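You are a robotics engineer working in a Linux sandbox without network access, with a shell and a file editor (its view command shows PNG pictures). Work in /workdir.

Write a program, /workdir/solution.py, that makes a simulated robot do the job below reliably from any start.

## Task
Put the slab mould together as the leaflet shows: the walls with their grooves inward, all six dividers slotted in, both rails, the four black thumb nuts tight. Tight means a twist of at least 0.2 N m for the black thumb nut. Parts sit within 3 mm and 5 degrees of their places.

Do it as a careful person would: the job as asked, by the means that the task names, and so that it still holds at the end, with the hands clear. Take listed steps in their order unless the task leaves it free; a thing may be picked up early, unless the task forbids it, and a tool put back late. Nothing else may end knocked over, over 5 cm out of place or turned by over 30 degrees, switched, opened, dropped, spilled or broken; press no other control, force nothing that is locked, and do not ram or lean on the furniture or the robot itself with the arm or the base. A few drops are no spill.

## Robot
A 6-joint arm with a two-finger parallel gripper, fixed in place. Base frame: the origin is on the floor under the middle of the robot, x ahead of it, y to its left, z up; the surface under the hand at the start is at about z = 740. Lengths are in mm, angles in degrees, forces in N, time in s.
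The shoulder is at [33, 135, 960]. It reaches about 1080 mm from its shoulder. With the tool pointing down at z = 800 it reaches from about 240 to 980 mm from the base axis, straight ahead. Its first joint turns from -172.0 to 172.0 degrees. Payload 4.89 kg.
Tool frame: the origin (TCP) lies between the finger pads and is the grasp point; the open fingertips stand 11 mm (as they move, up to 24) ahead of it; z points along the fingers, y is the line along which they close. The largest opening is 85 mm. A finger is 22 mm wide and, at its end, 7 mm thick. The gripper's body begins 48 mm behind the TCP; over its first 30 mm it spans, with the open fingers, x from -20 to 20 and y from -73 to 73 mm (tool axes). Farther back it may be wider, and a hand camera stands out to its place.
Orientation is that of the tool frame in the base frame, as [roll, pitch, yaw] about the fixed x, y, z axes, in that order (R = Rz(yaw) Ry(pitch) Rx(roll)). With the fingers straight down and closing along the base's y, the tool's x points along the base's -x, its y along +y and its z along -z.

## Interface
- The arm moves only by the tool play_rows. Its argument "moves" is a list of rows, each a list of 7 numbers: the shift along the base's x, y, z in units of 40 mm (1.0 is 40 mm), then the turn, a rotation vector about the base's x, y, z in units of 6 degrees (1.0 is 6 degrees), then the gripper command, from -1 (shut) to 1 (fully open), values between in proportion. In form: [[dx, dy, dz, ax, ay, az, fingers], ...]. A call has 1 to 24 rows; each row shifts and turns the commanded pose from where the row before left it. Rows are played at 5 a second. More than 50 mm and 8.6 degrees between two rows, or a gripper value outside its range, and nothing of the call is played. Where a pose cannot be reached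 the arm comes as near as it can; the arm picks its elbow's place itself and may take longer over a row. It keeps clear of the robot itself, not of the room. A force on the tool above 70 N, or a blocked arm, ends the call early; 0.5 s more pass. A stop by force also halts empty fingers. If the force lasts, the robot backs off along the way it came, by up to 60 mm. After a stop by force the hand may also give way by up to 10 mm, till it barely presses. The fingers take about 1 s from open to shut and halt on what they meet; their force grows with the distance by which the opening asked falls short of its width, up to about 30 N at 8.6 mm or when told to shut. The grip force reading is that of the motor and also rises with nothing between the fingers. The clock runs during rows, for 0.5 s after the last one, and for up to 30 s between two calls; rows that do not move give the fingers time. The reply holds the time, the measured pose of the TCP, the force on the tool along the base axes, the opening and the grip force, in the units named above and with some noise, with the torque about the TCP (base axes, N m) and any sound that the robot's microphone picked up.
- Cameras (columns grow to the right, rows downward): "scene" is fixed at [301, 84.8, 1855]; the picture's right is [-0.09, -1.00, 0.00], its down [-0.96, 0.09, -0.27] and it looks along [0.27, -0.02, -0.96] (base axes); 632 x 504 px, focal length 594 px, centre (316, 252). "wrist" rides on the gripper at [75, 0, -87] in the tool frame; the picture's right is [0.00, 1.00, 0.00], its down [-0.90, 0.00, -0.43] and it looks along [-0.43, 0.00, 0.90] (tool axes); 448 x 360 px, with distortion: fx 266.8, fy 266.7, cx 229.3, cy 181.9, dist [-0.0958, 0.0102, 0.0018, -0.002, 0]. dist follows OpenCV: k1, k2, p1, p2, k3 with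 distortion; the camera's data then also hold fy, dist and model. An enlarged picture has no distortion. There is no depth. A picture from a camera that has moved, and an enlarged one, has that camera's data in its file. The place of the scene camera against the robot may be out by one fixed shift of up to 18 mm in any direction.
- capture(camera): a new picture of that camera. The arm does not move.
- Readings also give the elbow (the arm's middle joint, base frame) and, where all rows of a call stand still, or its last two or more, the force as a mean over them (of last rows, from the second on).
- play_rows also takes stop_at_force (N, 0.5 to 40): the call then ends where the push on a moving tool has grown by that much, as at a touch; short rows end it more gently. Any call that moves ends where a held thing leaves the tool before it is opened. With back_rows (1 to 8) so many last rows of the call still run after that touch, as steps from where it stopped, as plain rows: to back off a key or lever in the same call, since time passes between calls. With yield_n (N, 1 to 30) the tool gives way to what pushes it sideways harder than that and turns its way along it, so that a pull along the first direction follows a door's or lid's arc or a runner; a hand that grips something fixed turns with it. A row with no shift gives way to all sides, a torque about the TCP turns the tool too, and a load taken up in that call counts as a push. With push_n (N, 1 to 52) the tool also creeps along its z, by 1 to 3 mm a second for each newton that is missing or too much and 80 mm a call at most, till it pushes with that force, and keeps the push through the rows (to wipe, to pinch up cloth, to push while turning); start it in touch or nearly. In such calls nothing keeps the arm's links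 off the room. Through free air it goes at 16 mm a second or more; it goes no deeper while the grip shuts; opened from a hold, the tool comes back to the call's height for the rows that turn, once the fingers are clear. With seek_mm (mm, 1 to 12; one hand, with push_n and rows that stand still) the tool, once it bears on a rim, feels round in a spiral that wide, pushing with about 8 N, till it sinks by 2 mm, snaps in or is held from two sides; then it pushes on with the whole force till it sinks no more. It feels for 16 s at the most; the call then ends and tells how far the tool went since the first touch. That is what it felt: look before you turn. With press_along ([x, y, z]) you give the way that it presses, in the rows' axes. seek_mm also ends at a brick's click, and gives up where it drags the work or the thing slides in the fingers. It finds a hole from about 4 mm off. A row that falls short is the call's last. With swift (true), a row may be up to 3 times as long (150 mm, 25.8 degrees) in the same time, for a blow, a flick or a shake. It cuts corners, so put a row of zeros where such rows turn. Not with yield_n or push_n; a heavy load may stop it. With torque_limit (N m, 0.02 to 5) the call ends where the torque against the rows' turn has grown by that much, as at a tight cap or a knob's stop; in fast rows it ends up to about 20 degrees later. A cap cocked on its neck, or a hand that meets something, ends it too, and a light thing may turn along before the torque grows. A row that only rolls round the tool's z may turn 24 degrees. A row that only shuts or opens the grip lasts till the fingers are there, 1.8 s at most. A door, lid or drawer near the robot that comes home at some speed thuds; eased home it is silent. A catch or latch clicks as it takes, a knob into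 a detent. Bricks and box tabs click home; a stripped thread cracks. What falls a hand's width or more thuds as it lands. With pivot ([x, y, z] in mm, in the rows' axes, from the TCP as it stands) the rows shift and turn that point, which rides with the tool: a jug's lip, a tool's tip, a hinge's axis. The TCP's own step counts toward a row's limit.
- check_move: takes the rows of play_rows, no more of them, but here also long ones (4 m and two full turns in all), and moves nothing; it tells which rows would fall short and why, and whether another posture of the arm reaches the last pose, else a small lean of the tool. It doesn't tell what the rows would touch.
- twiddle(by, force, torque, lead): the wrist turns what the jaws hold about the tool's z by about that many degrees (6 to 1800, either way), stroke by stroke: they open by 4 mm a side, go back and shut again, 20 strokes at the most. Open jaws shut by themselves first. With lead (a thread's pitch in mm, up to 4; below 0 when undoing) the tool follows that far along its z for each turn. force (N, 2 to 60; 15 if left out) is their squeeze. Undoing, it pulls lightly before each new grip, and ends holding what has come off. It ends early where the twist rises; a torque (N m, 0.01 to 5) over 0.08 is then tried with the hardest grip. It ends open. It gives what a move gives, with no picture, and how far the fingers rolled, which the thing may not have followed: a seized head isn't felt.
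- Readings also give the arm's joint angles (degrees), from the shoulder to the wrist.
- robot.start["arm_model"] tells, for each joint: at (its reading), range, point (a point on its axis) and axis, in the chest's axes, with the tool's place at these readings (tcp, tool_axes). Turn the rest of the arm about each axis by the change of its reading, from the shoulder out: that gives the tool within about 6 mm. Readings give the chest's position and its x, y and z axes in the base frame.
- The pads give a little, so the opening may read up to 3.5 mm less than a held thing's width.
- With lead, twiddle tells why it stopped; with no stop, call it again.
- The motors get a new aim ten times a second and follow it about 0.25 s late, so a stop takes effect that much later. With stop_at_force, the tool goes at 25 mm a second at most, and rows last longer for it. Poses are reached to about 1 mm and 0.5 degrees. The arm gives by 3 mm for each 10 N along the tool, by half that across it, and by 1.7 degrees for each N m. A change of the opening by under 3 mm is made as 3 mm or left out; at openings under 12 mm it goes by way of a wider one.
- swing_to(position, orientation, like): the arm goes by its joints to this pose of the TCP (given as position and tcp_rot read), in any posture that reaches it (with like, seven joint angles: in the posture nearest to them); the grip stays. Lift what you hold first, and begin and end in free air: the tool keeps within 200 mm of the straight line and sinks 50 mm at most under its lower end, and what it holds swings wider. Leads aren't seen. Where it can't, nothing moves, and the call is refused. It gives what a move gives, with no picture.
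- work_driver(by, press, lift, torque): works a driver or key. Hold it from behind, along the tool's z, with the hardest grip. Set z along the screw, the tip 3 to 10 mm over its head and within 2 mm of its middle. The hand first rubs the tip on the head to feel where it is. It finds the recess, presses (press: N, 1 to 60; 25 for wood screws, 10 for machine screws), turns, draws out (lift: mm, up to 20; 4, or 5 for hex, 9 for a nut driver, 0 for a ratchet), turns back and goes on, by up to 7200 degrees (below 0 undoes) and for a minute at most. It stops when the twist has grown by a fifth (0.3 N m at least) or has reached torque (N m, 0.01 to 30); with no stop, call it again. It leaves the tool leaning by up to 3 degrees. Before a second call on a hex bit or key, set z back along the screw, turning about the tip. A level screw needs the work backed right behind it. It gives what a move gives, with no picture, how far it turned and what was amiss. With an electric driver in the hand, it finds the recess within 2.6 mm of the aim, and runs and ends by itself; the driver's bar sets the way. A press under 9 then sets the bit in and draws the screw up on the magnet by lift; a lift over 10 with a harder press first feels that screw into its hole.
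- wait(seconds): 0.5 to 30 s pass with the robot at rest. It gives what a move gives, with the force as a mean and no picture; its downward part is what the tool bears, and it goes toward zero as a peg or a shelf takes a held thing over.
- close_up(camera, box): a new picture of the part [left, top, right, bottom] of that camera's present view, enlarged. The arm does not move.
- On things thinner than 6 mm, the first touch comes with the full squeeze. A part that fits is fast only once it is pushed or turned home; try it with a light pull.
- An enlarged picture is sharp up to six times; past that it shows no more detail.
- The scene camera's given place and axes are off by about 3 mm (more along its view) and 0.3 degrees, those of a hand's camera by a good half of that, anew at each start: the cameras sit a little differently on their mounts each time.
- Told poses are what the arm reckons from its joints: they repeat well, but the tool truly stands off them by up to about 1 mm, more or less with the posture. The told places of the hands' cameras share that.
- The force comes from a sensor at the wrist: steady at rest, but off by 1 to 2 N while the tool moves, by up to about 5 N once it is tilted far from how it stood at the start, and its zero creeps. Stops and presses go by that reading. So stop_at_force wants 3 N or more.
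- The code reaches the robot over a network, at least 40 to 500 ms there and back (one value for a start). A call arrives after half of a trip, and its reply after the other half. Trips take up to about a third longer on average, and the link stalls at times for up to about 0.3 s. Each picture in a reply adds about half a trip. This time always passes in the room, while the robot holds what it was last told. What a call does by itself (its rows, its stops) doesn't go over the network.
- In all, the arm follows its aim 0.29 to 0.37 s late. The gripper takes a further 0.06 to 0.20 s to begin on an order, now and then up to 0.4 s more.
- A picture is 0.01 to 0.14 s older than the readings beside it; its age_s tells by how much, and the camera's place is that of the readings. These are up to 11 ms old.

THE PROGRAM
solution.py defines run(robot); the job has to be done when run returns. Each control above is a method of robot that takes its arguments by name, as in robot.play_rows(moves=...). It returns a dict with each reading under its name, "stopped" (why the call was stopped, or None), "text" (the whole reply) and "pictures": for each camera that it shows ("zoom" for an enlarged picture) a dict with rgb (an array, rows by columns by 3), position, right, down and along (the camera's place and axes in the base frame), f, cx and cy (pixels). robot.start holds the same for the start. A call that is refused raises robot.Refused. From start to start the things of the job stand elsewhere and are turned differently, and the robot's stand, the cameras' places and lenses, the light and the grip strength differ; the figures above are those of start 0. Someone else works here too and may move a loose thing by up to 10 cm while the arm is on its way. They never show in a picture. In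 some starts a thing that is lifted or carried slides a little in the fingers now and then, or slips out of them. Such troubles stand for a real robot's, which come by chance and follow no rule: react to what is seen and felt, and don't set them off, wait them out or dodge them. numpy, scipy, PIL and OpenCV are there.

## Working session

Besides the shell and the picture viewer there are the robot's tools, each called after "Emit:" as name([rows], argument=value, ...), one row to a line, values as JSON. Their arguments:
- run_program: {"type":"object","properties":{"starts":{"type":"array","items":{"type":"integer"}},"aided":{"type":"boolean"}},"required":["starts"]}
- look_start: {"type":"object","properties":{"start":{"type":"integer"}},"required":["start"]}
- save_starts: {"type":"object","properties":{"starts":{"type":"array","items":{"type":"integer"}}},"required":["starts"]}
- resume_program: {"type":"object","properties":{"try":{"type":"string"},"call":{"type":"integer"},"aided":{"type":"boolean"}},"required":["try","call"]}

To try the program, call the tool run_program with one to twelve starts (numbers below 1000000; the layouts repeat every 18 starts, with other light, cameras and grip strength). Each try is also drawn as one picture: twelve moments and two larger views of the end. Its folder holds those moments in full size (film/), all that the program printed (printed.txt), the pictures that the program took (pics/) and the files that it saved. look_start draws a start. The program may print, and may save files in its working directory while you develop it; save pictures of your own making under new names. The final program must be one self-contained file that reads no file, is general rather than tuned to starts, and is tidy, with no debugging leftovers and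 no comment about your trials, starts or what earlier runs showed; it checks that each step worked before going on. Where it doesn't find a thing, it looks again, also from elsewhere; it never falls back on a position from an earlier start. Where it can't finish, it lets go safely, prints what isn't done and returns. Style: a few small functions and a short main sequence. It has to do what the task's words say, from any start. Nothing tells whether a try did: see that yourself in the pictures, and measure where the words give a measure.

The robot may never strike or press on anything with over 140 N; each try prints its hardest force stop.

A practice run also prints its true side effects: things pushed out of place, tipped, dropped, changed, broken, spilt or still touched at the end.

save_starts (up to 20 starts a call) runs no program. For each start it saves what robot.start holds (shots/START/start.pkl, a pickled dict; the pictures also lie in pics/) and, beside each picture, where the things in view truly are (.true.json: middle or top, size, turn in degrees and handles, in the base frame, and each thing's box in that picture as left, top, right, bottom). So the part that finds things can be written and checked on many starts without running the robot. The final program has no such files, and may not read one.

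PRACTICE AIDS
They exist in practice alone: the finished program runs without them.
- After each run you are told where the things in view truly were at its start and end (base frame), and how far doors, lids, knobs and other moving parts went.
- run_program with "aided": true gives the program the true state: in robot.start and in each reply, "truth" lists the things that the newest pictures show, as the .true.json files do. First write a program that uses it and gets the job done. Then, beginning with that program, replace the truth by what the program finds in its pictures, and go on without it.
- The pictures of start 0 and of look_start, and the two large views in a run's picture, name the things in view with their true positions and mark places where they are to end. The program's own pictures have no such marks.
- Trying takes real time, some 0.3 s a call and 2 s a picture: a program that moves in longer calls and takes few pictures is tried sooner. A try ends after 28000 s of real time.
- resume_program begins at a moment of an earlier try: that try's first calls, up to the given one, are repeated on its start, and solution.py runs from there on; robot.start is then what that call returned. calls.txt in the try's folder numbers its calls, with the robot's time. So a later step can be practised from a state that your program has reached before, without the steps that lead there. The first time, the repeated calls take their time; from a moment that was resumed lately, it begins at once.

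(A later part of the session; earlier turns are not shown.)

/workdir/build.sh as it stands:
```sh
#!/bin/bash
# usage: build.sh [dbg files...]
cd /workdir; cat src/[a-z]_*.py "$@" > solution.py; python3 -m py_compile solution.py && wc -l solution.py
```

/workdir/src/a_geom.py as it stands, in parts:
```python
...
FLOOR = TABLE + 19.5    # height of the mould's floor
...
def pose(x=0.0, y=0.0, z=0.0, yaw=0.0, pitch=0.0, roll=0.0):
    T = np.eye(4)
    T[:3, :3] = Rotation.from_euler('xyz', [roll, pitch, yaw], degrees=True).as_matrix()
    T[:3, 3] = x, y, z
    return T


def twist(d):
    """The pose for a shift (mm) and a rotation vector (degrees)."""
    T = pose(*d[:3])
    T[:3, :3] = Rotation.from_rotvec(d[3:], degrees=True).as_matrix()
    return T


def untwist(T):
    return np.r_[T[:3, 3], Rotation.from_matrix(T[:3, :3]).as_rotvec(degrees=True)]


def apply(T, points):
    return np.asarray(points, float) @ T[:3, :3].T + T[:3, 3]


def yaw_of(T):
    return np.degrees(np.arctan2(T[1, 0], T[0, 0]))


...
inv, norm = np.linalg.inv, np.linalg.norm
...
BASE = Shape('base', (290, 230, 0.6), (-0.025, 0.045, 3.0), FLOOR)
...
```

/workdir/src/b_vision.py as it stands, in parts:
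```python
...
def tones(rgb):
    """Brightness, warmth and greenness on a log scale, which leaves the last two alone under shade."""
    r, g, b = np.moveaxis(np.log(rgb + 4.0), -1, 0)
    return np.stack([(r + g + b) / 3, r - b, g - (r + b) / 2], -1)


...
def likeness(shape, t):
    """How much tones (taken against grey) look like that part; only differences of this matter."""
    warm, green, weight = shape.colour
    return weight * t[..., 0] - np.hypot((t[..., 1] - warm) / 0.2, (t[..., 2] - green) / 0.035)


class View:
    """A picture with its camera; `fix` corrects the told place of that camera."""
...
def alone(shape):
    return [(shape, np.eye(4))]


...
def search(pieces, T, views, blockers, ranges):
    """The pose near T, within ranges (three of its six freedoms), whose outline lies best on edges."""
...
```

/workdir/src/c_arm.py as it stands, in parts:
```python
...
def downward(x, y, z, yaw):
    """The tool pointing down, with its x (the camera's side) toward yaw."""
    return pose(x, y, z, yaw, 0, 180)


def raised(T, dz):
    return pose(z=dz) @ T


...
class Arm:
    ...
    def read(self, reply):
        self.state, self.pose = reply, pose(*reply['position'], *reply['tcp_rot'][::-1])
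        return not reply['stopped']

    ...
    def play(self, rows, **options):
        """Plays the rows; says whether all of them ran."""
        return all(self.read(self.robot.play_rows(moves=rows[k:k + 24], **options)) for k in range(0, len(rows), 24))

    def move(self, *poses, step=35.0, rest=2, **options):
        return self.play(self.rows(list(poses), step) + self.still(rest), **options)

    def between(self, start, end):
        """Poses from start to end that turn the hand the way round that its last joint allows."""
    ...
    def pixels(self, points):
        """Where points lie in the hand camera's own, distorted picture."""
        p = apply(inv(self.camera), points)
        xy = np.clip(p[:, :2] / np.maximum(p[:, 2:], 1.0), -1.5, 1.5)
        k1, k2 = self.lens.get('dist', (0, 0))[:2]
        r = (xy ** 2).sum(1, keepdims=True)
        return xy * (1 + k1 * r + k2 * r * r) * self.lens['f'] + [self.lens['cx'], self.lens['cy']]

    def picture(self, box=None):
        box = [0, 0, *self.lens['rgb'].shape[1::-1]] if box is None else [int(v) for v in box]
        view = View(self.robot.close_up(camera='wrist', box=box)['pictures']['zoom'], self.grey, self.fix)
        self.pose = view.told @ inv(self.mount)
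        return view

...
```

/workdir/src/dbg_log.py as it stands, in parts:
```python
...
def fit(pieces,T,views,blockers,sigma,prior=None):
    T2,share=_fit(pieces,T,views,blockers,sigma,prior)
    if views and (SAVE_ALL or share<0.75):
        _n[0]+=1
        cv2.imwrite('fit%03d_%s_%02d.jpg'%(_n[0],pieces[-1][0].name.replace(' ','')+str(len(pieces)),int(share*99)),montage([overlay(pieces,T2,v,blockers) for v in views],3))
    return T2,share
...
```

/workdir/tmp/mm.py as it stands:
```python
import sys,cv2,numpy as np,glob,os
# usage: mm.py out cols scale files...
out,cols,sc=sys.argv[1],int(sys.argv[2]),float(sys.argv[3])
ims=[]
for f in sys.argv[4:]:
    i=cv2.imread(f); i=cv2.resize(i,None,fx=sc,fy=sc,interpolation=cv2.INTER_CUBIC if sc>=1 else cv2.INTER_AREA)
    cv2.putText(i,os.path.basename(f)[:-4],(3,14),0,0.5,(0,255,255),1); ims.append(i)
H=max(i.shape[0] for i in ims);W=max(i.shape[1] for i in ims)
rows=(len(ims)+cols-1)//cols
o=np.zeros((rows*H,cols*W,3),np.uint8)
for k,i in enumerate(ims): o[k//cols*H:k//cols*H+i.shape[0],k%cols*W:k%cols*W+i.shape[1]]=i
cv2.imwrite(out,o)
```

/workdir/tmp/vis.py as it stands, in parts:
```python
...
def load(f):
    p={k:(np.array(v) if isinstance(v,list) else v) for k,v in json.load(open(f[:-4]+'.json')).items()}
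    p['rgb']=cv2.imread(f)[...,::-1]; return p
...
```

View /workdir/tmp/m0.png

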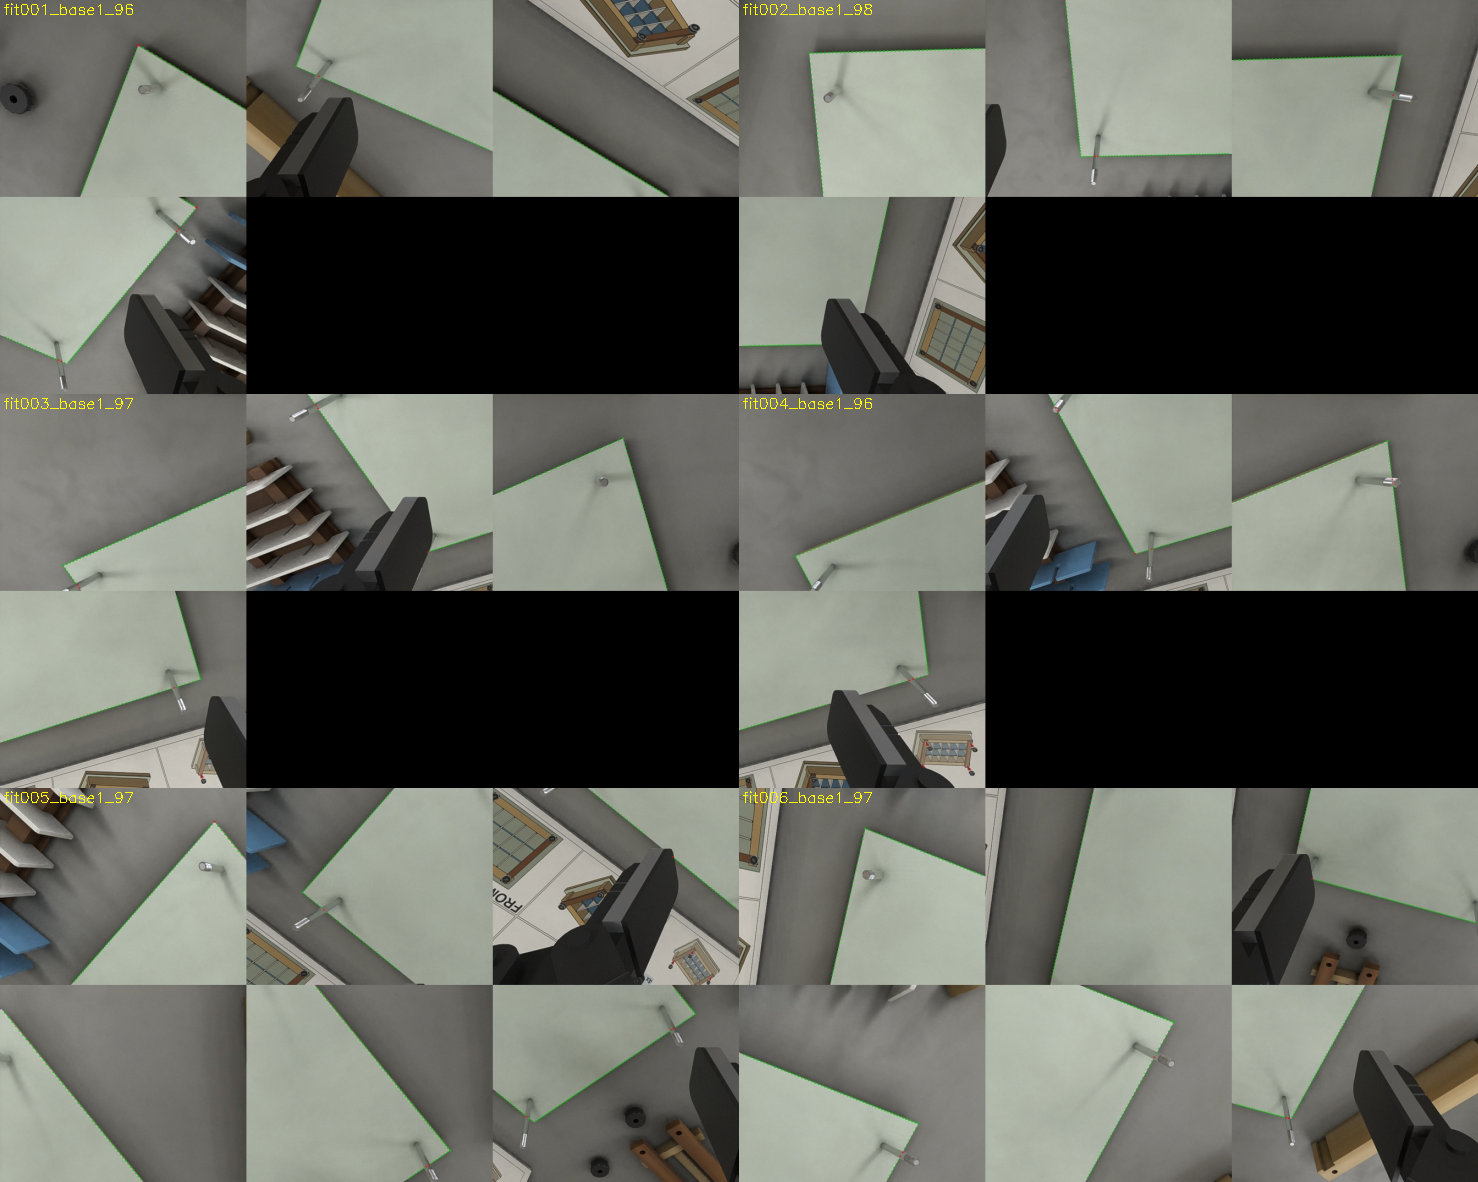

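```bash
cd /workdir; cat > src/dbg_steps.py <<'E'


def run(robot):
    np.set_printoptions(suppress=True,linewidth=200,precision=2)
    arm=Arm(robot)
    arm.move(raised(arm.pose,1080-arm.pose[2,3]))
    arm.move(*arm.between(arm.pose,downward(560,-200,950,100)),rest=4)
    ref=[None]
    def rep(tag):
        p=arm.pose.copy(); arm.picture([200,160,250,200])
        if ref[0] is None: ref[0]=arm.pose.copy()
        d=lambda T: np.r_[T[:3,3]-ref[0][:3,3],untwist(T@inv(ref[0]))[3:]]
        print('%-26s'%tag,d(arm.pose),' read',d(p)[:3],arm.state['stopped'] or '')
    def R(x=0,y=0,z=0,a=0,b=0,c=0): return [x/40,y/40,z/40,a/6,b/6,c/6,1]
    def P(tag,rows,**k): arm.play(rows,**k); rep(tag)
    rep('start')
    for k in range(3): P('still',[R()]*3)
    for k in range(5): P('up3 yaw1.6 & back',[R(z=3,c=1.6),R(),R(z=-3,c=-1.6),R(),R(),R()])
    for k in range(4): P('up10 & back',[R(z=10),R(z=-10),R(),R()])
    for k in range(4): P('up10 yaw4 & back',[R(z=10,c=4),R(z=-10,c=-4),R(),R()])
    for s in (8,4,2,1):
        for k in range(2):
            P('down 16 step %g'%s,[R(z=-s)]*(16//s)+[R()]*2)
            P('up 16',[R(z=16)]+[R()]*2)
    for s in (8,4,2,1):
        P('guard down 16 step %g'%s,[R(z=-s)]*(16//s)+[R()]*2,stop_at_force=5)
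        P('up 16',[R(z=16)]+[R()]*2)
    for k in range(5): P('x+.2 via z',[R(z=10,x=0.2),R(z=-10),R(),R()])
    for k in range(5): P('yaw+.1 via z',[R(z=10,c=0.1),R(z=-10),R(),R()])
    for k in range(5): P('yaw+.1 via yaw',[R(z=10,c=4.1),R(z=-10,c=-4),R(),R()])
E
./build.sh src/dbg_steps.py
```

```text
799 solution.py
```

Emit:
run_program(starts=[4], aided=true)

```text
start 4: the program ran to its end; ended at 130 s after 113 calls; force stops 0; side effects: none; picture: runs/011_start4/film.png
truly, at the start (base frame, mm): slab mould base middle [578.0, -226.0, 784.0], turned -92.0 degrees; long wall middle [345.0, -136.0, 762.0], turned 62.0 degrees; end wall middle [435.0, -542.0, 762.0], turned -122.0 degrees; long divider middle [661.0, -527.0, 769.0], turned -91.0 degrees; clamp rail middle [587.0, 142.0, 756.0], turned -94.0 degrees; long wall middle [391.0, 137.0, 762.0], turned 170.0 degrees; end wall middle [851.0, -522.0, 762.0], turned 138.0 degrees; long divider middle [695.0, -528.0, 769.0], turned -91.0 degrees; clamp rail middle [641.0, 138.0, 756.0], turned -94.0 degrees; cross divider middle [525.0, -526.0, 769.0], turned -91.0 degrees; cross divider middle [559.0, -526.0, 769.0], turned -91.0 degrees; cross divider middle [593.0, -527.0, 769.0], turned -91.0 degrees; cross divider middle [627.0, -527.0, 769.0], turned -91.0 degrees; black thumb nut middle [732.0, 139.0, 748.0], turned -111.0 degrees; black thumb nut middle [820.0, 63.0, 748.0], turned -93.0 degrees; black thumb nut middle [608.0, 1.0, 748.0], turned -11.0 degrees
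truly, at the end (base frame, mm): slab mould base middle [578.0, -226.0, 784.0], turned -92.0 degrees; long wall middle [345.0, -136.0, 762.0], turned 62.0 degrees; end wall middle [435.0, -542.0, 762.0], turned -122.0 degrees; long divider middle [661.0, -527.0, 769.0], turned -91.0 degrees; clamp rail middle [587.0, 142.0, 756.0], turned -94.0 degrees; long wall middle [391.0, 137.0, 762.0], turned 170.0 degrees; end wall middle [851.0, -522.0, 762.0], turned 138.0 degrees; long divider middle [695.0, -528.0, 769.0], turned -91.0 degrees; clamp rail middle [641.0, 138.0, 756.0], turned -94.0 degrees; cross divider middle [525.0, -526.0, 769.0], turned -91.0 degrees; cross divider middle [559.0, -526.0, 769.0], turned -91.0 degrees; cross divider middle [593.0, -527.0, 769.0], turned -91.0 degrees; cross divider middle [627.0, -527.0, 769.0], turned -91.0 degrees; black thumb nut middle [732.0, 139.0, 748.0], turned -111.0 degrees; black thumb nut middle [820.0, 63.0, 748.0], turned -93.0 degrees; black thumb nut middle [608.0, 1.0, 748.0], turned -11.0 degrees
64   0.42 -15.58  -0.07  -0.16   0.09]  read [ -1.04  -1.09 -15.61] 
up 16                      [-0.54  0.33  0.71 -0.06 -0.17  0.08]  read [-0.94 -0.99  0.99] 
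down 16 step 1             [ -0.53   0.52 -15.48  -0.07  -0.17   0.09]  read [ -1.14  -0.99 -15.21] 
up 16                      [-0.73  0.5   0.43 -0.08 -0.16  0.1 ]  read [-1.04 -0.99  0.69] 
guard down 16 step 8       [ -0.43   0.52 -15.68  -0.07  -0.16   0.1 ]  read [ -0.94  -0.79 -15.41] 
up 16                      [-0.46  0.11  0.52 -0.07 -0.15  0.08]  read [-1.14 -0.99  0.49] 
guard down 16 step 4       [ -0.42   0.49 -15.16  -0.08  -0.17   0.09]  read [ -1.04  -1.09 -14.91] 
up 16                      [-0.45  0.42  0.12 -0.06 -0.16  0.08]  read [-0.74 -1.09  0.39] 
guard down 16 step 2       [ -0.32   0.42 -15.68  -0.06  -0.18   0.08]  read [ -0.84  -0.99 -15.31] 
up 16                      [-0.57  0.5  -0.07 -0.08 -0.15  0.08]  read [-0.84 -0.99  0.09] 
guard down 16 step 1       [ -0.64   0.41 -15.67  -0.07  -0.17   0.07]  read [ -0.94  -0.99 -15.31] 
up 16                      [-0.24  0.2   0.24 -0.08 -0.16  0.08]  read [-0.94 -0.89  0.59] 
x+.2 via z                 [-0.24  0.19  0.14 -0.08 -0.16  0.08]  read [-0.84 -0.89  0.39] 
x+.2 via z                 [-0.34  0.29  0.74 -0.09 -0.16  0.08]  read [-0.94 -0.89  0.99] 
x+.2 via z                 [ 0.58  0.43  0.22 -0.06 -0.17  0.09]  read [-0.14 -0.89  0.49] 
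x+.2 via z                 [ 0.58  0.43  0.52 -0.06 -0.17  0.09]  read [-0.14 -0.89  0.79] 
x+.2 via z                 [ 0.58  0.43  0.42 -0.06 -0.17  0.09]  read [-0.14 -0.79  0.79] 
yaw+.1 via z               [ 0.58  0.43  0.72 -0.06 -0.17  0.09]  read [ 0.06 -0.99  0.99] 
yaw+.1 via z               [ 0.48  0.53  0.02 -0.06 -0.17  0.09]  read [-0.04 -0.69  0.39] 
yaw+.1 via z               [ 0.48  0.53  0.52 -0.06 -0.17  0.09]  read [-0.04 -0.69  0.89] 
yaw+.1 via z               [ 0.33  0.56  0.19 -0.05 -0.11  0.6 ]  read [-0.04 -0.59  0.59] 
yaw+.1 via z               [ 0.23  0.55  0.7  -0.06 -0.11  0.6 ]  read [-0.14 -0.59  0.79] 
yaw+.1 via yaw             [ 0.43 -0.17  0.13 -0.07 -0.16  0.62]  read [-0.14 -1.39  0.49] 
yaw+.1 via yaw             [ 0.48  0.03  0.69 -0.1  -0.24  0.8 ]  read [-0.14 -1.39  0.99] 
yaw+.1 via yaw             [ 0.36  0.2   0.33 -0.14  0.2   0.92]  read [-0.14 -1.29  0.59] 
yaw+.1 via yaw             [ 0.13  0.09 -0.2   0.3   0.09  1.  ]  read [-0.14 -1.19  0.09] 
yaw+.1 via yaw             [0.2  0.22 0.29 0.24 0.01 1.05]  read [-0.14 -1.19  0.59]
```

```bash
cd /workdir; head -32 runs/011_start4/printed.txt
```

```text
start                      [ 0.  0.  0.  0. -0.  0.]  read [-0.44 -1.49  0.19] 
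still                      [ 0.   0.   0.1  0.  -0.   0. ]  read [-0.54 -1.49  0.19] 
still                      [0.  0.  0.1 0.  0.  0. ]  read [-0.54 -1.49  0.19] 
still                      [-0.1  0.   0.1  0.  -0.   0. ]  read [-0.54 -1.49  0.19] 
up3 yaw1.6 & back          [-0.05 -0.03  0.33 -0.02 -0.03  0.01]  read [-0.54 -1.49  0.39] 
up3 yaw1.6 & back          [-0.    0.05  0.36 -0.04 -0.05  0.01]  read [-0.54 -1.49  0.49] 
up3 yaw1.6 & back          [-0.04  0.02  0.49 -0.06 -0.08  0.03]  read [-0.54 -1.49  0.49] 
up3 yaw1.6 & back          [-0.01  0.16  0.54 -0.1  -0.09  0.04]  read [-0.44 -1.49  0.69] 
up3 yaw1.6 & back          [ 0.06  0.13  0.58 -0.12 -0.13  0.05]  read [-0.44 -1.49  0.59] 
up10 & back                [-0.05  0.23  0.07 -0.12 -0.12  0.05]  read [-0.44 -1.39  0.19] 
up10 & back                [-0.04  0.23  0.78 -0.12 -0.13  0.05]  read [-0.64 -1.39  0.99] 
up10 & back                [-0.04  0.23  0.88 -0.12 -0.13  0.05]  read [-0.64 -1.39  0.99] 
up10 & back                [-0.04  0.23  0.68 -0.12 -0.13  0.05]  read [-0.64 -1.39  0.89] 
up10 yaw4 & back           [-0.17  0.25  0.26 -0.1  -0.12  0.04]  read [-0.64 -1.39  0.49] 
up10 yaw4 & back           [-0.4   0.11  0.83 -0.15 -0.2   0.16]  read [-0.74 -1.29  1.09] 
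up10 yaw4 & back           [-0.31  0.46 -0.01 -0.04 -0.14  0.14]  read [-0.74 -0.89  0.09] 
up10 yaw4 & back           [-0.23  0.44 -0.3  -0.05 -0.16  0.09]  read [-0.74 -0.89 -0.21] 
down 16 step 8             [ -0.24   0.17 -15.24  -0.1   -0.16   0.09]  read [ -0.74  -0.89 -15.31] 
up 16                      [-0.24  0.28  0.86 -0.09 -0.16  0.09]  read [-0.74 -0.89  0.99] 
down 16 step 8             [ -0.05   0.39 -15.36  -0.08  -0.16   0.08]  read [ -0.54  -1.09 -15.11] 
up 16                      [-0.13  0.22  0.32 -0.07 -0.17  0.09]  read [-0.74 -0.89  0.89] 
down 16 step 4             [ -0.22   0.37 -15.44  -0.1   -0.17   0.1 ]  read [ -0.84  -0.89 -15.11] 
up 16                      [-0.24  0.31  0.23 -0.07 -0.16  0.1 ]  read [-0.84 -0.99  0.59] 
down 16 step 4             [ -0.21   0.48 -15.34  -0.09  -0.17   0.1 ]  read [ -0.84  -0.89 -15.01] 
up 16                      [-0.28  0.2   0.03 -0.08 -0.14  0.08]  read [-0.64 -1.09  0.09] 
down 16 step 2             [ -0.23   0.12 -15.68  -0.07  -0.15   0.11]  read [ -0.64  -0.79 -15.61] 
up 16                      [-0.53  0.49  0.44 -0.08 -0.17  0.08]  read [-0.84 -0.89  0.49] 
down 16 step 2             [ -0.45   0.4  -15.37  -0.08  -0.14   0.1 ]  read [ -0.84  -0.89 -15.51] 
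up 16                      [-0.61  0.61  0.23 -0.07 -0.17  0.1 ]  read [-1.14 -0.59  0.69] 
down 16 step 1             [ -0.64   0.42 -15.58  -0.07  -0.16   0.09]  read [ -1.04  -1.09 -15.61] 
up 16                      [-0.54  0.33  0.71 -0.06 -0.17  0.08]  read [-0.94 -0.99  0.99] 
down 16 step 1             [ -0.53   0.52 -15.48  -0.07  -0.17   0.09]  read [ -1.14  -0.99 -15.21] 
```

```bash
cd /workdir; cat > src/dbg_steps.py <<'E'


def run(robot):
    import pickle
    rng=np.random.default_rng(0)
    arm=Arm(robot); arm.fix=twist([-1.0,-0.95,-3.6,0.08,0.1,-0.17])
    arm.move(raised(arm.pose,1080-arm.pose[2,3]))
    base=pose(578,-226,FLOOR,-92)
    arm.move(*arm.between(arm.pose,downward(550,-200,900,100)),rest=4)
    log=[]; C=np.eye(4); C[:3,:3]=downward(0,0,0,100)[:3,:3]
    def P(tag,steps,**k):
        rows=[]
        for s in steps:
            s=np.array(s,float); C[:3,3]+=s[:3]; C[:3,:3]=Rotation.from_rotvec(s[3:],degrees=True).as_matrix()@C[:3,:3]
            rows.append([*(s[:3]/40),*(s[3:]/6),1])
        arm.play(rows,**k); p=arm.pose.copy()
        uv=arm.pixels(apply(base,[(-145,115,0)]))[0]
        v=arm.picture([uv[0]-37,uv[1]-30,uv[0]+37,uv[1]+30])
        log.append(dict(tag=tag,cmd=C.copy(),read=p,pic=arm.pose.copy(),cam=v.pose,f=v.f,c=v.centre,rgb=v.rgb.astype(np.uint8)))
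    Z=np.zeros(6)
    P('start',[Z,Z])
    for d in (2,3,4,6,10,16):
        D=np.array([d,d,d,d/2,d/2,d/2.]); D[3:]=np.minimum(D[3:],4.5)
        for k in range(12):
            e=rng.uniform(-1,1,6)*[.5,.5,.5,.25,.25,.25]-untwist(C@inv(downward(0,0,0,100)))
            P('d%g'%d,[D+e,Z,-D,Z,Z])
    d=4; D=np.array([d,d,d,d/2,d/2,d/2.])
    for k in range(12):
        e=rng.uniform(-1,1,6)*[.5,.5,.5,.25,.25,.25]-untwist(C@inv(downward(0,0,0,100)))
        P('wait',[D+e,Z,Z,Z,Z,Z,-D,Z,Z,Z,Z])
    pickle.dump(log,open('log.pkl','wb'))
E
./build.sh src/dbg_steps.py
```

```text
800 solution.py
```

Emit:
run_program(starts=[4], aided=true)

```text
start 4: the program crashed; ended at 8 s after 4 calls; force stops 0; side effects: none; picture: runs/012_start4/film.png
truly, at the start (base frame, mm): slab mould base middle [578.0, -226.0, 784.0], turned -92.0 degrees; long wall middle [345.0, -136.0, 762.0], turned 62.0 degrees; end wall middle [435.0, -542.0, 762.0], turned -122.0 degrees; long divider middle [661.0, -527.0, 769.0], turned -91.0 degrees; clamp rail middle [587.0, 142.0, 756.0], turned -94.0 degrees; long wall middle [391.0, 137.0, 762.0], turned 170.0 degrees; end wall middle [851.0, -522.0, 762.0], turned 138.0 degrees; long divider middle [695.0, -528.0, 769.0], turned -91.0 degrees; clamp rail middle [641.0, 138.0, 756.0], turned -94.0 degrees; cross divider middle [525.0, -526.0, 769.0], turned -91.0 degrees; cross divider middle [559.0, -526.0, 769.0], turned -91.0 degrees; cross divider middle [593.0, -527.0, 769.0], turned -91.0 degrees; cross divider middle [627.0, -527.0, 769.0], turned -91.0 degrees; black thumb nut middle [732.0, 139.0, 748.0], turned -111.0 degrees; black thumb nut middle [820.0, 63.0, 748.0], turned -93.0 degrees; black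 thumb nut middle [608.0, 1.0, 748.0], turned -11.0 degrees
truly, at the end (base frame, mm): slab mould base middle [578.0, -226.0, 784.0], turned -92.0 degrees; long wall middle [345.0, -136.0, 762.0], turned 62.0 degrees; end wall middle [435.0, -542.0, 762.0], turned -122.0 degrees; long divider middle [661.0, -527.0, 769.0], turned -91.0 degrees; clamp rail middle [587.0, 142.0, 756.0], turned -94.0 degrees; long wall middle [391.0, 137.0, 762.0], turned 170.0 degrees; end wall middle [851.0, -522.0, 762.0], turned 138.0 degrees; long divider middle [695.0, -528.0, 769.0], turned -91.0 degrees; clamp rail middle [641.0, 138.0, 756.0], turned -94.0 degrees; cross divider middle [525.0, -526.0, 769.0], turned -91.0 degrees; cross divider middle [559.0, -526.0, 769.0], turned -91.0 degrees; cross divider middle [593.0, -527.0, 769.0], turned -91.0 degrees; cross divider middle [627.0, -527.0, 769.0], turned -91.0 degrees; black thumb nut middle [732.0, 139.0, 748.0], turned -111.0 degrees; black thumb nut middle [820.0, 63.0, 748.0], turned -93.0 degrees; black thumb nut middle [608.0, 1.0, 748.0], turned -11.0 degrees
Traceback (most recent call last):
  File "solution.py", line 790, in run
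    P('start',[Z,Z])
    ~^^^^^^^^^^^^^^^
  File "solution.py", line 787, in P
    v=arm.picture([uv[0]-37,uv[1]-30,uv[0]+37,uv[1]+30])
  File "solution.py", line 437, in picture
    view = View(self.robot.close_up(camera='wrist', box=box)['pictures']['zoom'], self.grey, self.fix)
                ~~~~~~~~~~~~~~~~~~~^^^^^^^^^^^^^^^^^^^^^^^^^
Refused: 465 is not a number from 0 to 448
```

```bash
cd /workdir; cat > tmp/st.py <<'E'
import pickle,sys
for f in ('a_geom','b_vision'): exec(open(f'src/{f}.py').read())
np.set_printoptions(suppress=True,linewidth=200,precision=2)
L=pickle.load(open(sys.argv[1],'rb'))
o=np.array([550,-200,900])
def d(T,C): return np.r_[T[:3,3]-C[:3,3]-o,untwist(T@inv(C))[3:]]
for tag in dict.fromkeys(e['tag'] for e in L):
    R=np.array([d(e['pic'],e['cmd']) for e in L if e['tag']==tag]); Q=np.array([d(e['read'],e['cmd']) for e in L if e['tag']==tag])
    print(tag,'pic mean',R.mean(0),'sd',R.std(0),'| read sd',Q.std(0))
    if tag in('d3','d10'): print(R)
cv2.imwrite('tmp/a.png',np.hstack([e['rgb'][...,::-1] for e in L[:3]]))
E
python3 tmp/st.py runs/012_start4/log.pkl
```

```text
Traceback (most recent call last):
  File "/workdir/tmp/st.py", line 4, in <module>
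    L=pickle.load(open(sys.argv[1],'rb'))
                  ~~~~^^^^^^^^^^^^^^^^^^
FileNotFoundError: [Errno 2] No such file or directory: 'runs/012_start4/log.pkl'
```

```bash
cd /workdir; sed -i 's/downward(550,-200,900,100)/downward(620,-110,900,100)/; s/uv=arm.pixels(apply(base,\[(-145,115,0)\]))\[0\]/uv=np.clip(arm.pixels(apply(base,[(-145,115,0)]))[0],40,[400,320])/' src/dbg_steps.py; sed -i 's/550,-200,900/620,-110,900/' tmp/st.py; ./build.sh src/dbg_steps.py
```

```text
800 solution.py
```

Emit:
run_program(starts=[4], aided=true)

```text
start 4: the program ran to its end; ended at 211 s after 172 calls; force stops 0; side effects: none; picture: runs/013_start4/film.png
truly, at the start (base frame, mm): slab mould base middle [578.0, -226.0, 784.0], turned -92.0 degrees; long wall middle [345.0, -136.0, 762.0], turned 62.0 degrees; end wall middle [435.0, -542.0, 762.0], turned -122.0 degrees; long divider middle [661.0, -527.0, 769.0], turned -91.0 degrees; clamp rail middle [587.0, 142.0, 756.0], turned -94.0 degrees; long wall middle [391.0, 137.0, 762.0], turned 170.0 degrees; end wall middle [851.0, -522.0, 762.0], turned 138.0 degrees; long divider middle [695.0, -528.0, 769.0], turned -91.0 degrees; clamp rail middle [641.0, 138.0, 756.0], turned -94.0 degrees; cross divider middle [525.0, -526.0, 769.0], turned -91.0 degrees; cross divider middle [559.0, -526.0, 769.0], turned -91.0 degrees; cross divider middle [593.0, -527.0, 769.0], turned -91.0 degrees; cross divider middle [627.0, -527.0, 769.0], turned -91.0 degrees; black thumb nut middle [732.0, 139.0, 748.0], turned -111.0 degrees; black thumb nut middle [820.0, 63.0, 748.0], turned -93.0 degrees; black thumb nut middle [608.0, 1.0, 748.0], turned -11.0 degrees
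truly, at the end (base frame, mm): slab mould base middle [578.0, -226.0, 784.0], turned -92.0 degrees; long wall middle [345.0, -136.0, 762.0], turned 62.0 degrees; end wall middle [435.0, -542.0, 762.0], turned -122.0 degrees; long divider middle [661.0, -527.0, 769.0], turned -91.0 degrees; clamp rail middle [587.0, 142.0, 756.0], turned -94.0 degrees; long wall middle [391.0, 137.0, 762.0], turned 170.0 degrees; end wall middle [851.0, -522.0, 762.0], turned 138.0 degrees; long divider middle [695.0, -528.0, 769.0], turned -91.0 degrees; clamp rail middle [641.0, 138.0, 756.0], turned -94.0 degrees; cross divider middle [525.0, -526.0, 769.0], turned -91.0 degrees; cross divider middle [559.0, -526.0, 769.0], turned -91.0 degrees; cross divider middle [593.0, -527.0, 769.0], turned -91.0 degrees; cross divider middle [627.0, -527.0, 769.0], turned -91.0 degrees; black thumb nut middle [732.0, 139.0, 748.0], turned -111.0 degrees; black thumb nut middle [820.0, 63.0, 748.0], turned -93.0 degrees; black thumb nut middle [608.0, 1.0, 748.0], turned -11.0 degrees
```

```bash
cd /workdir; python3 tmp/st.py runs/013_start4/log.pkl
```

```text
start pic mean [ 1.31  1.9   0.34 -0.07 -0.27  0.12] sd [0. 0. 0. 0. 0. 0.] | read sd [0. 0. 0. 0. 0. 0.]
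d2 pic mean [ 1.18  1.82  0.07  0.16 -0.05  0.07] sd [0.27 0.2  0.22 0.12 0.05 0.12] | read sd [0.27 0.26 0.27 0.13 0.05 0.14]
d3 pic mean [ 1.27  1.75  0.27  0.19 -0.06  0.05] sd [0.26 0.24 0.19 0.12 0.09 0.08] | read sd [0.22 0.3  0.23 0.12 0.1  0.09]
[[ 0.98  1.77  0.29  0.22 -0.13  0.1 ]
 [ 1.05  1.71  0.26  0.08 -0.11  0.18]
 [ 1.15  1.55  0.42  0.37 -0.13 -0.04]
 [ 1.61  1.65  0.08  0.34 -0.1  -0.07]
 [ 1.76  1.75  0.34 -0.   -0.13  0.16]
 [ 1.35  1.96  0.16  0.14 -0.09  0.12]
 [ 1.18  1.57  0.38  0.34  0.21  0.05]
 [ 1.56  1.46  0.48  0.11 -0.04  0.03]
 [ 1.35  2.19  0.3   0.03 -0.03 -0.03]
 [ 0.88  1.39  0.09  0.26 -0.13 -0.03]
 [ 1.23  1.84 -0.17  0.17 -0.09  0.09]
 [ 1.11  2.15  0.59  0.2   0.02  0.02]]
d4 pic mean [1.23 1.64 0.08 0.1  0.   0.05] sd [0.2  0.26 0.19 0.12 0.07 0.1 ] | read sd [0.25 0.19 0.22 0.12 0.08 0.09]
d6 pic mean [0.95 1.74 0.08 0.15 0.02 0.18] sd [0.17 0.21 0.22 0.12 0.12 0.13] | read sd [0.19 0.23 0.19 0.12 0.11 0.12]
d10 pic mean [ 1.23  1.78 -0.23  0.17  0.05  0.05] sd [0.25 0.29 0.21 0.06 0.1  0.09] | read sd [0.23 0.21 0.14 0.06 0.12 0.1 ]
[[ 1.02  2.26 -0.19  0.13 -0.06  0.  ]
 [ 0.98  2.   -0.12  0.23  0.09  0.  ]
 [ 1.1   1.87 -0.51  0.25  0.08  0.02]
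 [ 1.96  1.48 -0.18  0.17 -0.01 -0.06]
 [ 1.23  2.1   0.    0.24  0.01 -0.02]
 [ 1.    1.51  0.06  0.15  0.23  0.11]
 [ 1.26  1.17 -0.35  0.14  0.08  0.09]
 [ 1.14  1.68 -0.69  0.07  0.15  0.16]
 [ 1.14  1.68 -0.12  0.22  0.19  0.25]
 [ 1.38  1.79 -0.1   0.24 -0.12  0.04]
 [ 1.34  1.75 -0.19  0.07 -0.05  0.04]
 [ 1.25  2.08 -0.37  0.1  -0.01 -0.08]]
d16 pic mean [ 1.    1.89 -0.    0.16  0.04  0.15] sd [0.27 0.3  0.2  0.14 0.11 0.09] | read sd [0.31 0.28 0.2  0.14 0.13 0.09]
wait pic mean [ 1.07  1.72 -0.11  0.13  0.06  0.09] sd [0.21 0.25 0.21 0.08 0.1  0.12] | read sd [0.23 0.26 0.27 0.09 0.1  0.15]
```

```bash
cd /workdir; cat > tmp/st2.py <<'E'
import pickle,sys
for f in ('a_geom','b_vision'): exec(open(f'src/{f}.py').read())
np.set_printoptions(suppress=True,linewidth=200,precision=2)
L=pickle.load(open(sys.argv[1],'rb'))
o=np.array([620,-110,900]); R0=downward=pose(0,0,0,100,0,180)
def a(T): return np.r_[T[:3,3],untwist(T@inv(R0))[3:]]
# corner in the picture
def corner(e):
    g=e['rgb'].astype(np.float32); l=likeness(BASE,tones(cv2.blur(g,(3,3)))); m=(l>(np.percentile(l,5)+np.percentile(l,95))/2).astype(np.uint8)
    c=max(cv2.findContours(m,cv2.RETR_EXTERNAL,cv2.CHAIN_APPROX_NONE)[0],key=len)[:,0].astype(float)
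    c=c[(c>3).all(1)&(c<np.array(m.shape[::-1])-4).all(1)]
    r=np.c_[(c-e['c'])/e['f'],np.ones(len(c))]@e['cam'][:3,:3].T
    P=e['cam'][:3,3]+r*((FLOOR-e['cam'][2,3])/r[:,2:])
    q=apply(inv(pose(578,-226,FLOOR,-92)),P)
    A=q[(q[:,1]<110)&(q[:,1]>100)&(q[:,0]<-140)]; B=q[(q[:,0]>-140)&(q[:,0]<-130)&(q[:,1]>110)]
    return np.array([-B[:,1].mean(),A[:,0].mean()])*-1
C=np.array([corner(e) for e in L]); C-=C.mean(0)
print('apparent corner sd',C.std(0))
D=np.array([(e['read'][:3,3]-e['pic'][:3,3])[:2] for e in L]); print('read-pic sd',D.std(0),'corner via read sd',(C+D).std(0),(C-D).std(0))
for e,c in list(zip(L,C))[1:]:
    if e['tag'] in('d2','d16'): print(e['tag'],a(e['cmd']),a(e['pic'])-np.r_[o,0,0,0]-[1.15,1.75,0,.15,0,.08],c)
E
python3 tmp/st2.py runs/013_start4/log.pkl
```

```text
apparent corner sd [2.03  nan]
read-pic sd [0.15 0.15] corner via read sd [2.04  nan] [2.04  nan]
d2 [ 0.14 -0.23 -0.46 -0.24  0.16  0.2 ] [-0.05 -0.52 -0.54 -0.3   0.18  0.32] [0.95  nan]
d2 [ 0.11  0.23  0.04  0.22  0.15 -0.24] [ 0.15  0.44 -0.28  0.13  0.09 -0.17] [-1.69   nan]
d2 [ 0.36 -0.47  0.23 -0.16  0.19  0.02] [ 0.58 -0.23  0.28 -0.25  0.2  -0.1 ] [1.27  nan]
d2 [-0.2  -0.08 -0.47 -0.19  0.09  0.07] [-0.36 -0.11 -0.67 -0.18  0.03 -0.02] [0.71  nan]
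d2 [ 0.12 -0.12  0.5   0.24  0.09  0.08] [-0.27  0.16  0.79  0.26 -0.05 -0.03] [1.48  nan]
d2 [ 0.19 -0.11 -0.36  0.11  0.01 -0.1 ] [ 0.76 -0.05 -0.38  0.32 -0.07 -0.05] [0.25  nan]
d2 [-0.01  0.39  0.43 -0.07  0.04 -0.09] [-0.11  0.22  0.89 -0.22 -0.   -0.09] [-2.28   nan]
d2 [ 0.09 -0.16 -0.11  0.19 -0.14  0.07] [ 0.23 -0.36  0.21  0.18 -0.12 -0.05] [2.41  nan]
d2 [-0.42  0.33  0.29 -0.13  0.19 -0.23] [ 0.06  0.64  0.21 -0.09  0.09 -0.4 ] [-1.39   nan]
d2 [-0.16 -0.35 -0.05  0.15 -0.14 -0.22] [-0.29 -0.08  0.29  0.13 -0.21 -0.25] [1.08  nan]
d2 [-0.1  -0.3  -0.41  0.04 -0.1   0.08] [-0.21 -0.18 -0.33  0.05 -0.1   0.34] [0.24  nan]
d2 [-0.3   0.44 -0.13 -0.2   0.07  0.21] [-0.31  0.47 -0.1   0.09 -0.02  0.27] [-1.57   nan]
d16 [ 0.32  0.08 -0.02 -0.12 -0.21 -0.25] [ 0.25  0.03  0.29  0.05 -0.19 -0.04] [0.94  nan]
d16 [ 0.08 -0.31  0.48 -0.2  -0.01 -0.06] [-0.23 -0.06  0.69 -0.03 -0.2   0.05] [-0.18   nan]
d16 [-0.27  0.25  0.14  0.1  -0.22 -0.05] [-0.51  0.85  0.24  0.25 -0.23 -0.06] [1.22  nan]
d16 [ 0.02 -0.07 -0.46 -0.13  0.23 -0.2 ] [ 0.27  0.51 -0.6   0.1   0.36 -0.07] [-1.32   nan]
d16 [ 0.35  0.32 -0.11 -0.03  0.17  0.1 ] [ 0.49  0.39 -0.28 -0.06  0.29  0.03] [-2.04   nan]
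d16 [ 0.34  0.26  0.19  0.22  0.14 -0.15] [-0.08  0.52  0.15  0.34  0.13  0.09] [-0.59   nan]
d16 [ 0.25 -0.41 -0.07 -0.08 -0.12  0.22] [-0.11 -0.78 -0.38 -0.13 -0.21  0.2 ] [-1.64   nan]
d16 [-0.41 -0.5  -0.18  0.25 -0.13  0.18] [-0.91 -0.31 -0.02  0.05 -0.17  0.17] [2.78  nan]
d16 [-0.33  0.09  0.46  0.13  0.24  0.02] [-0.16  0.52  0.52  0.08  0.42  0.15] [0.29  nan]
d16 [ 0.48  0.34  0.28  0.19  0.06 -0.06] [0.69 0.44 0.12 0.05 0.15 0.01] [-2.85   nan]
d16 [ 0.03 -0.27  0.28 -0.17  0.06  0.  ] [-0.12 -0.45  0.02 -0.27  0.16  0.02] [0.5 nan]
d16 [ 0.17  0.26 -0.39  0.06 -0.05  0.07] [-0.29  0.02 -0.15 -0.05  0.11  0.14] [-2.85   nan]/workdir/tmp/st2.py:16: RuntimeWarning: Mean of empty slice.
  return np.array([-B[:,1].mean(),A[:,0].mean()])*-1
numpy/_core/_methods.py:144: RuntimeWarning: invalid value encountered in scalar divide
  ret = ret.dtype.type(ret / rcount)
```

```bash
cd /workdir; cat > tmp/st3.py <<'E'
import pickle,sys
for f in ('a_geom','b_vision'): exec(open(f'src/{f}.py').read())
np.set_printoptions(suppress=True,linewidth=200,precision=2)
N=pose(75,0,-87); N[:3,:3]=Rotation.from_matrix(np.array([[0,1,0],[-.9026,0,-.4305],[-.4305,0,.9026]]).T).as_matrix()
def m(read,told):
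    M=inv(read)@told; return np.r_[M[:3,3],untwist(M@inv(N))[3:]]
for s in (0,1,2,3,4,16,29,35):
    try: S=pickle.load(open(f'shots/{s}/start.pkl','rb'))
    except: continue
    print(s,m(pose(*S['position'],*S['tcp_rot'][::-1]),View(S['pictures']['wrist']).told),S['tcp_rot'],S['pictures']['wrist'].get('age_s'))
L=pickle.load(open('runs/013_start4/log.pkl','rb'))
fix=twist([-1.0,-0.95,-3.6,0.08,0.1,-0.17])
M=np.array([m(e['read'],e['cam']@inv(fix)) for e in L]); print('013',M.mean(0),M.std(0))
for s in (3,16,35):
    print(s)
    for e in pickle.load(open(f'runs/008_start{s}/log.pkl','rb'))[1:]:
        R=pose(*e['at']); R[:3,:3]=e['rot'] if np.shape(e['rot'])==(3,3) else pose(0,0,0,*e['rot'][::-1])[:3,:3]
        print('  ',m(R,View(e['pictures']['zoom']).told),round(yaw_of(R)))
E
python3 tmp/st3.py
```

```text
0 [ 74.35   0.33 -87.53   0.03   0.12   0.  ] [180.0, 0.1, -179.9] 0.105
1 [ 75.2    0.6  -87.7   -0.07   0.01  -0.03] [180.0, 0.0, -180.0] 0.045
2 [ 76.1    0.19 -87.3    0.1    0.05  -0.  ] [179.9, 0.0, -179.9] 0.036
3 [ 75.55   0.25 -87.53   0.07  -0.05  -0.15] [-179.9, 0.1, -180.0] 0.042
4 [ 74.     0.3  -87.7   -0.04  -0.12   0.06] [-180.0, 0.0, -180.0] 0.049
16 [ 74.4    0.23 -87.6    0.03  -0.01   0.03] [180.0, 0.0, -179.9] 0.032
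35 [ 74.3    0.68 -87.7    0.03   0.08  -0.04] [179.9, 0.0, -179.9] 0.042
013 [ 75.03   0.85 -87.67  -0.11   0.03   0.02] [0.16 0.16 0.17 0.03 0.03 0.03]
3
   [ 74.71   0.17 -87.56  -0.12   0.1    0.41] 18
   [ 75.32  -0.43 -87.56  -0.06  -0.03   0.01] 63
   [ 75.38  -0.18 -87.4    0.08  -0.07  -0.11] 108
   [ 75.53   0.41 -87.6    0.07  -0.11  -0.05] 153
   [ 75.21   0.61 -87.43   0.12   0.03  -0.03] -162
   [ 74.81   0.75 -87.53   0.12   0.15  -0.06] -117
   [ 74.61   0.37 -87.5   -0.02   0.16  -0.02] -72
16
   [ 75.48   0.19 -87.37   0.03   0.02  -0.05] 19
   [ 75.46   0.51 -87.37  -0.02   0.03  -0.  ] 64
   [ 74.65   0.44 -87.37  -0.03  -0.01   0.11] 109
   [ 74.66   0.34 -87.57   0.04   0.01   0.11] 154
   [ 74.56  -0.07 -87.57  -0.01   0.04   0.11] -161
   [ 75.02  -0.3  -87.77   0.03   0.05   0.09] -116
   [ 75.35  -0.18 -87.47   0.04   0.05   0.16] -72
35
   [ 75.12  -0.55 -87.76  -0.03   0.13  -0.13] 9
   [ 76.02   0.1  -87.3    0.     0.02   0.06] 54
   [ 75.74   0.8  -87.37   0.05   0.03   0.06] 99
   [ 74.99   0.89 -87.47   0.01   0.07   0.07] 144
   [ 74.69   0.56 -87.24  -0.04  -0.     0.09] -171
   [ 74.18   0.1  -87.37  -0.07   0.02   0.05] -126
   [ 74.83  -0.46 -87.4    0.     0.    -0.03] -81
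```

View /workdir/tmp/a.png

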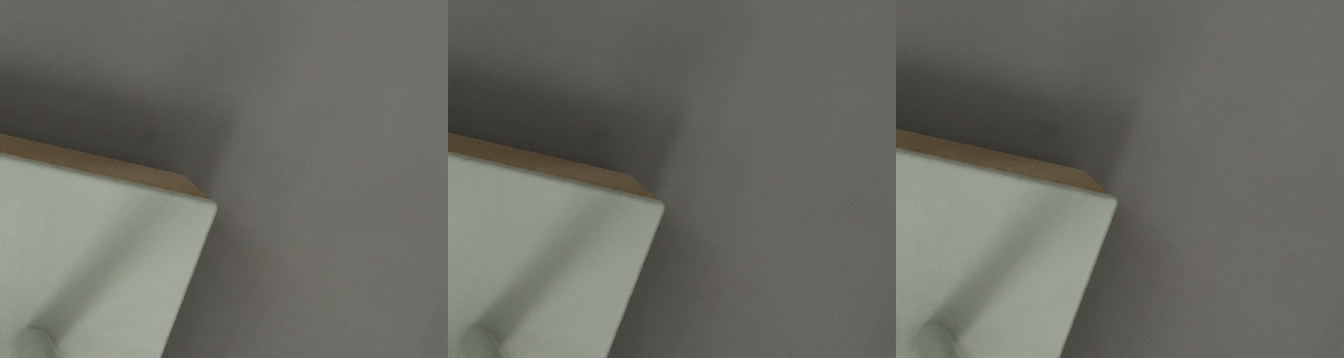

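```bash
cd /workdir; cat > tmp/st2.py <<'E'
import pickle,sys
for f in ('a_geom','b_vision'): exec(open(f'src/{f}.py').read())
np.set_printoptions(suppress=True,linewidth=200,precision=2)
L=pickle.load(open(sys.argv[1],'rb'))
C=[]
T=pose(578,-226,FLOOR,-92)
for e in L:
    v=View(dict(rgb=e['rgb'],position=e['cam'][:3,3],right=e['cam'][:3,0],down=e['cam'][:3,1],along=e['cam'][:3,2],f=e['f'],cx=e['c'][0]+.5,cy=e['c'][1]+.5),np.array([4.7,0.03,0.01]))
    T1=search(alone(BASE),T,[v],[],(3,3,0,0,0,0.001))
    T1,sh=fit(alone(BASE),T1,[v],[],(3,3,.001,.001,.001,.001)); C.append(np.r_[T1[:2,3],sh])
C=np.array(C); print(C[:,2].min()); C=C[:,:2]-C[:,:2].mean(0)
print('apparent corner sd',C.std(0))
D=np.array([(e['read'][:3,3]-e['pic'][:3,3])[:2] for e in L]); print('read-pic sd',D.std(0),'corner via read sd',(C+D).std(0),'via mean',(C+D/2).std(0))
o=np.array([620,-110,900])
R=np.array([(e['pic'][:3,3]-e['cmd'][:3,3]-o)[:2] for e in L]); print('resid sd',R.std(0),'true resid sd',(R-C).std(0))
print((R-C-R.mean(0)).T)
E
python3 tmp/st2.py runs/013_start4/log.pkl
```

```text
0.7619047619047619
apparent corner sd [0.12 0.13]
read-pic sd [0.15 0.15] corner via read sd [0.12 0.11] via mean [0.09 0.09]
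resid sd [0.26 0.26] true resid sd [0.26 0.24]
[[ 0.08  0.02  0.26  0.21  0.02 -0.33  0.51 -0.22 -0.12  0.35 -0.08 -0.06  0.14 -0.08  0.19 -0.2   0.43  0.32  0.19 -0.01  0.37  0.18 -0.13  0.16 -0.14  0.47  0.32  0.34  0.15 -0.01 -0.34 -0.2
  -0.17  0.18  0.13  0.17  0.27 -0.35 -0.41 -0.09 -0.3  -0.04 -0.06 -0.37  0.2  -0.35  0.07 -0.2  -0.28 -0.16 -0.12  0.05  0.69  0.22 -0.12  0.33  0.08  0.02  0.2   0.2   0.05  0.05 -0.43 -0.14
   0.28  0.13 -0.56 -0.22 -0.33  0.37  0.17 -0.02 -0.45  0.1  -0.12 -0.24 -0.31 -0.23 -0.14  0.19 -0.38  0.28 -0.32 -0.28 -0.04]
 [ 0.22 -0.35  0.18  0.2   0.1   0.12  0.03 -0.25 -0.27  0.27  0.09  0.13 -0.14 -0.18 -0.11 -0.09 -0.08  0.08  0.23 -0.19 -0.27  0.37 -0.37 -0.14  0.41 -0.22 -0.1  -0.23 -0.21  0.09  0.3  -0.58
  -0.12  0.23 -0.11 -0.43 -0.05  0.22  0.11  0.19 -0.34 -0.11 -0.05 -0.14 -0.06 -0.21 -0.   -0.17  0.05  0.37  0.22  0.13 -0.19  0.08 -0.25 -0.53 -0.11  0.    0.06  0.16  0.19 -0.1   0.38  0.44
   0.54  0.21  0.12 -0.17  0.14  0.67 -0.03 -0.28 -0.3  -0.1   0.37  0.18 -0.07 -0.09  0.01  0.28 -0.27 -0.14  0.29  0.06 -0.28]]
```

```bash
cd /workdir/runs/010_start4; python3 ../../tmp/mm.py ../../tmp/m0.png 1 1 fit021*.jpg fit028*.jpg fit030*.jpg
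```

```text
(no output)
```

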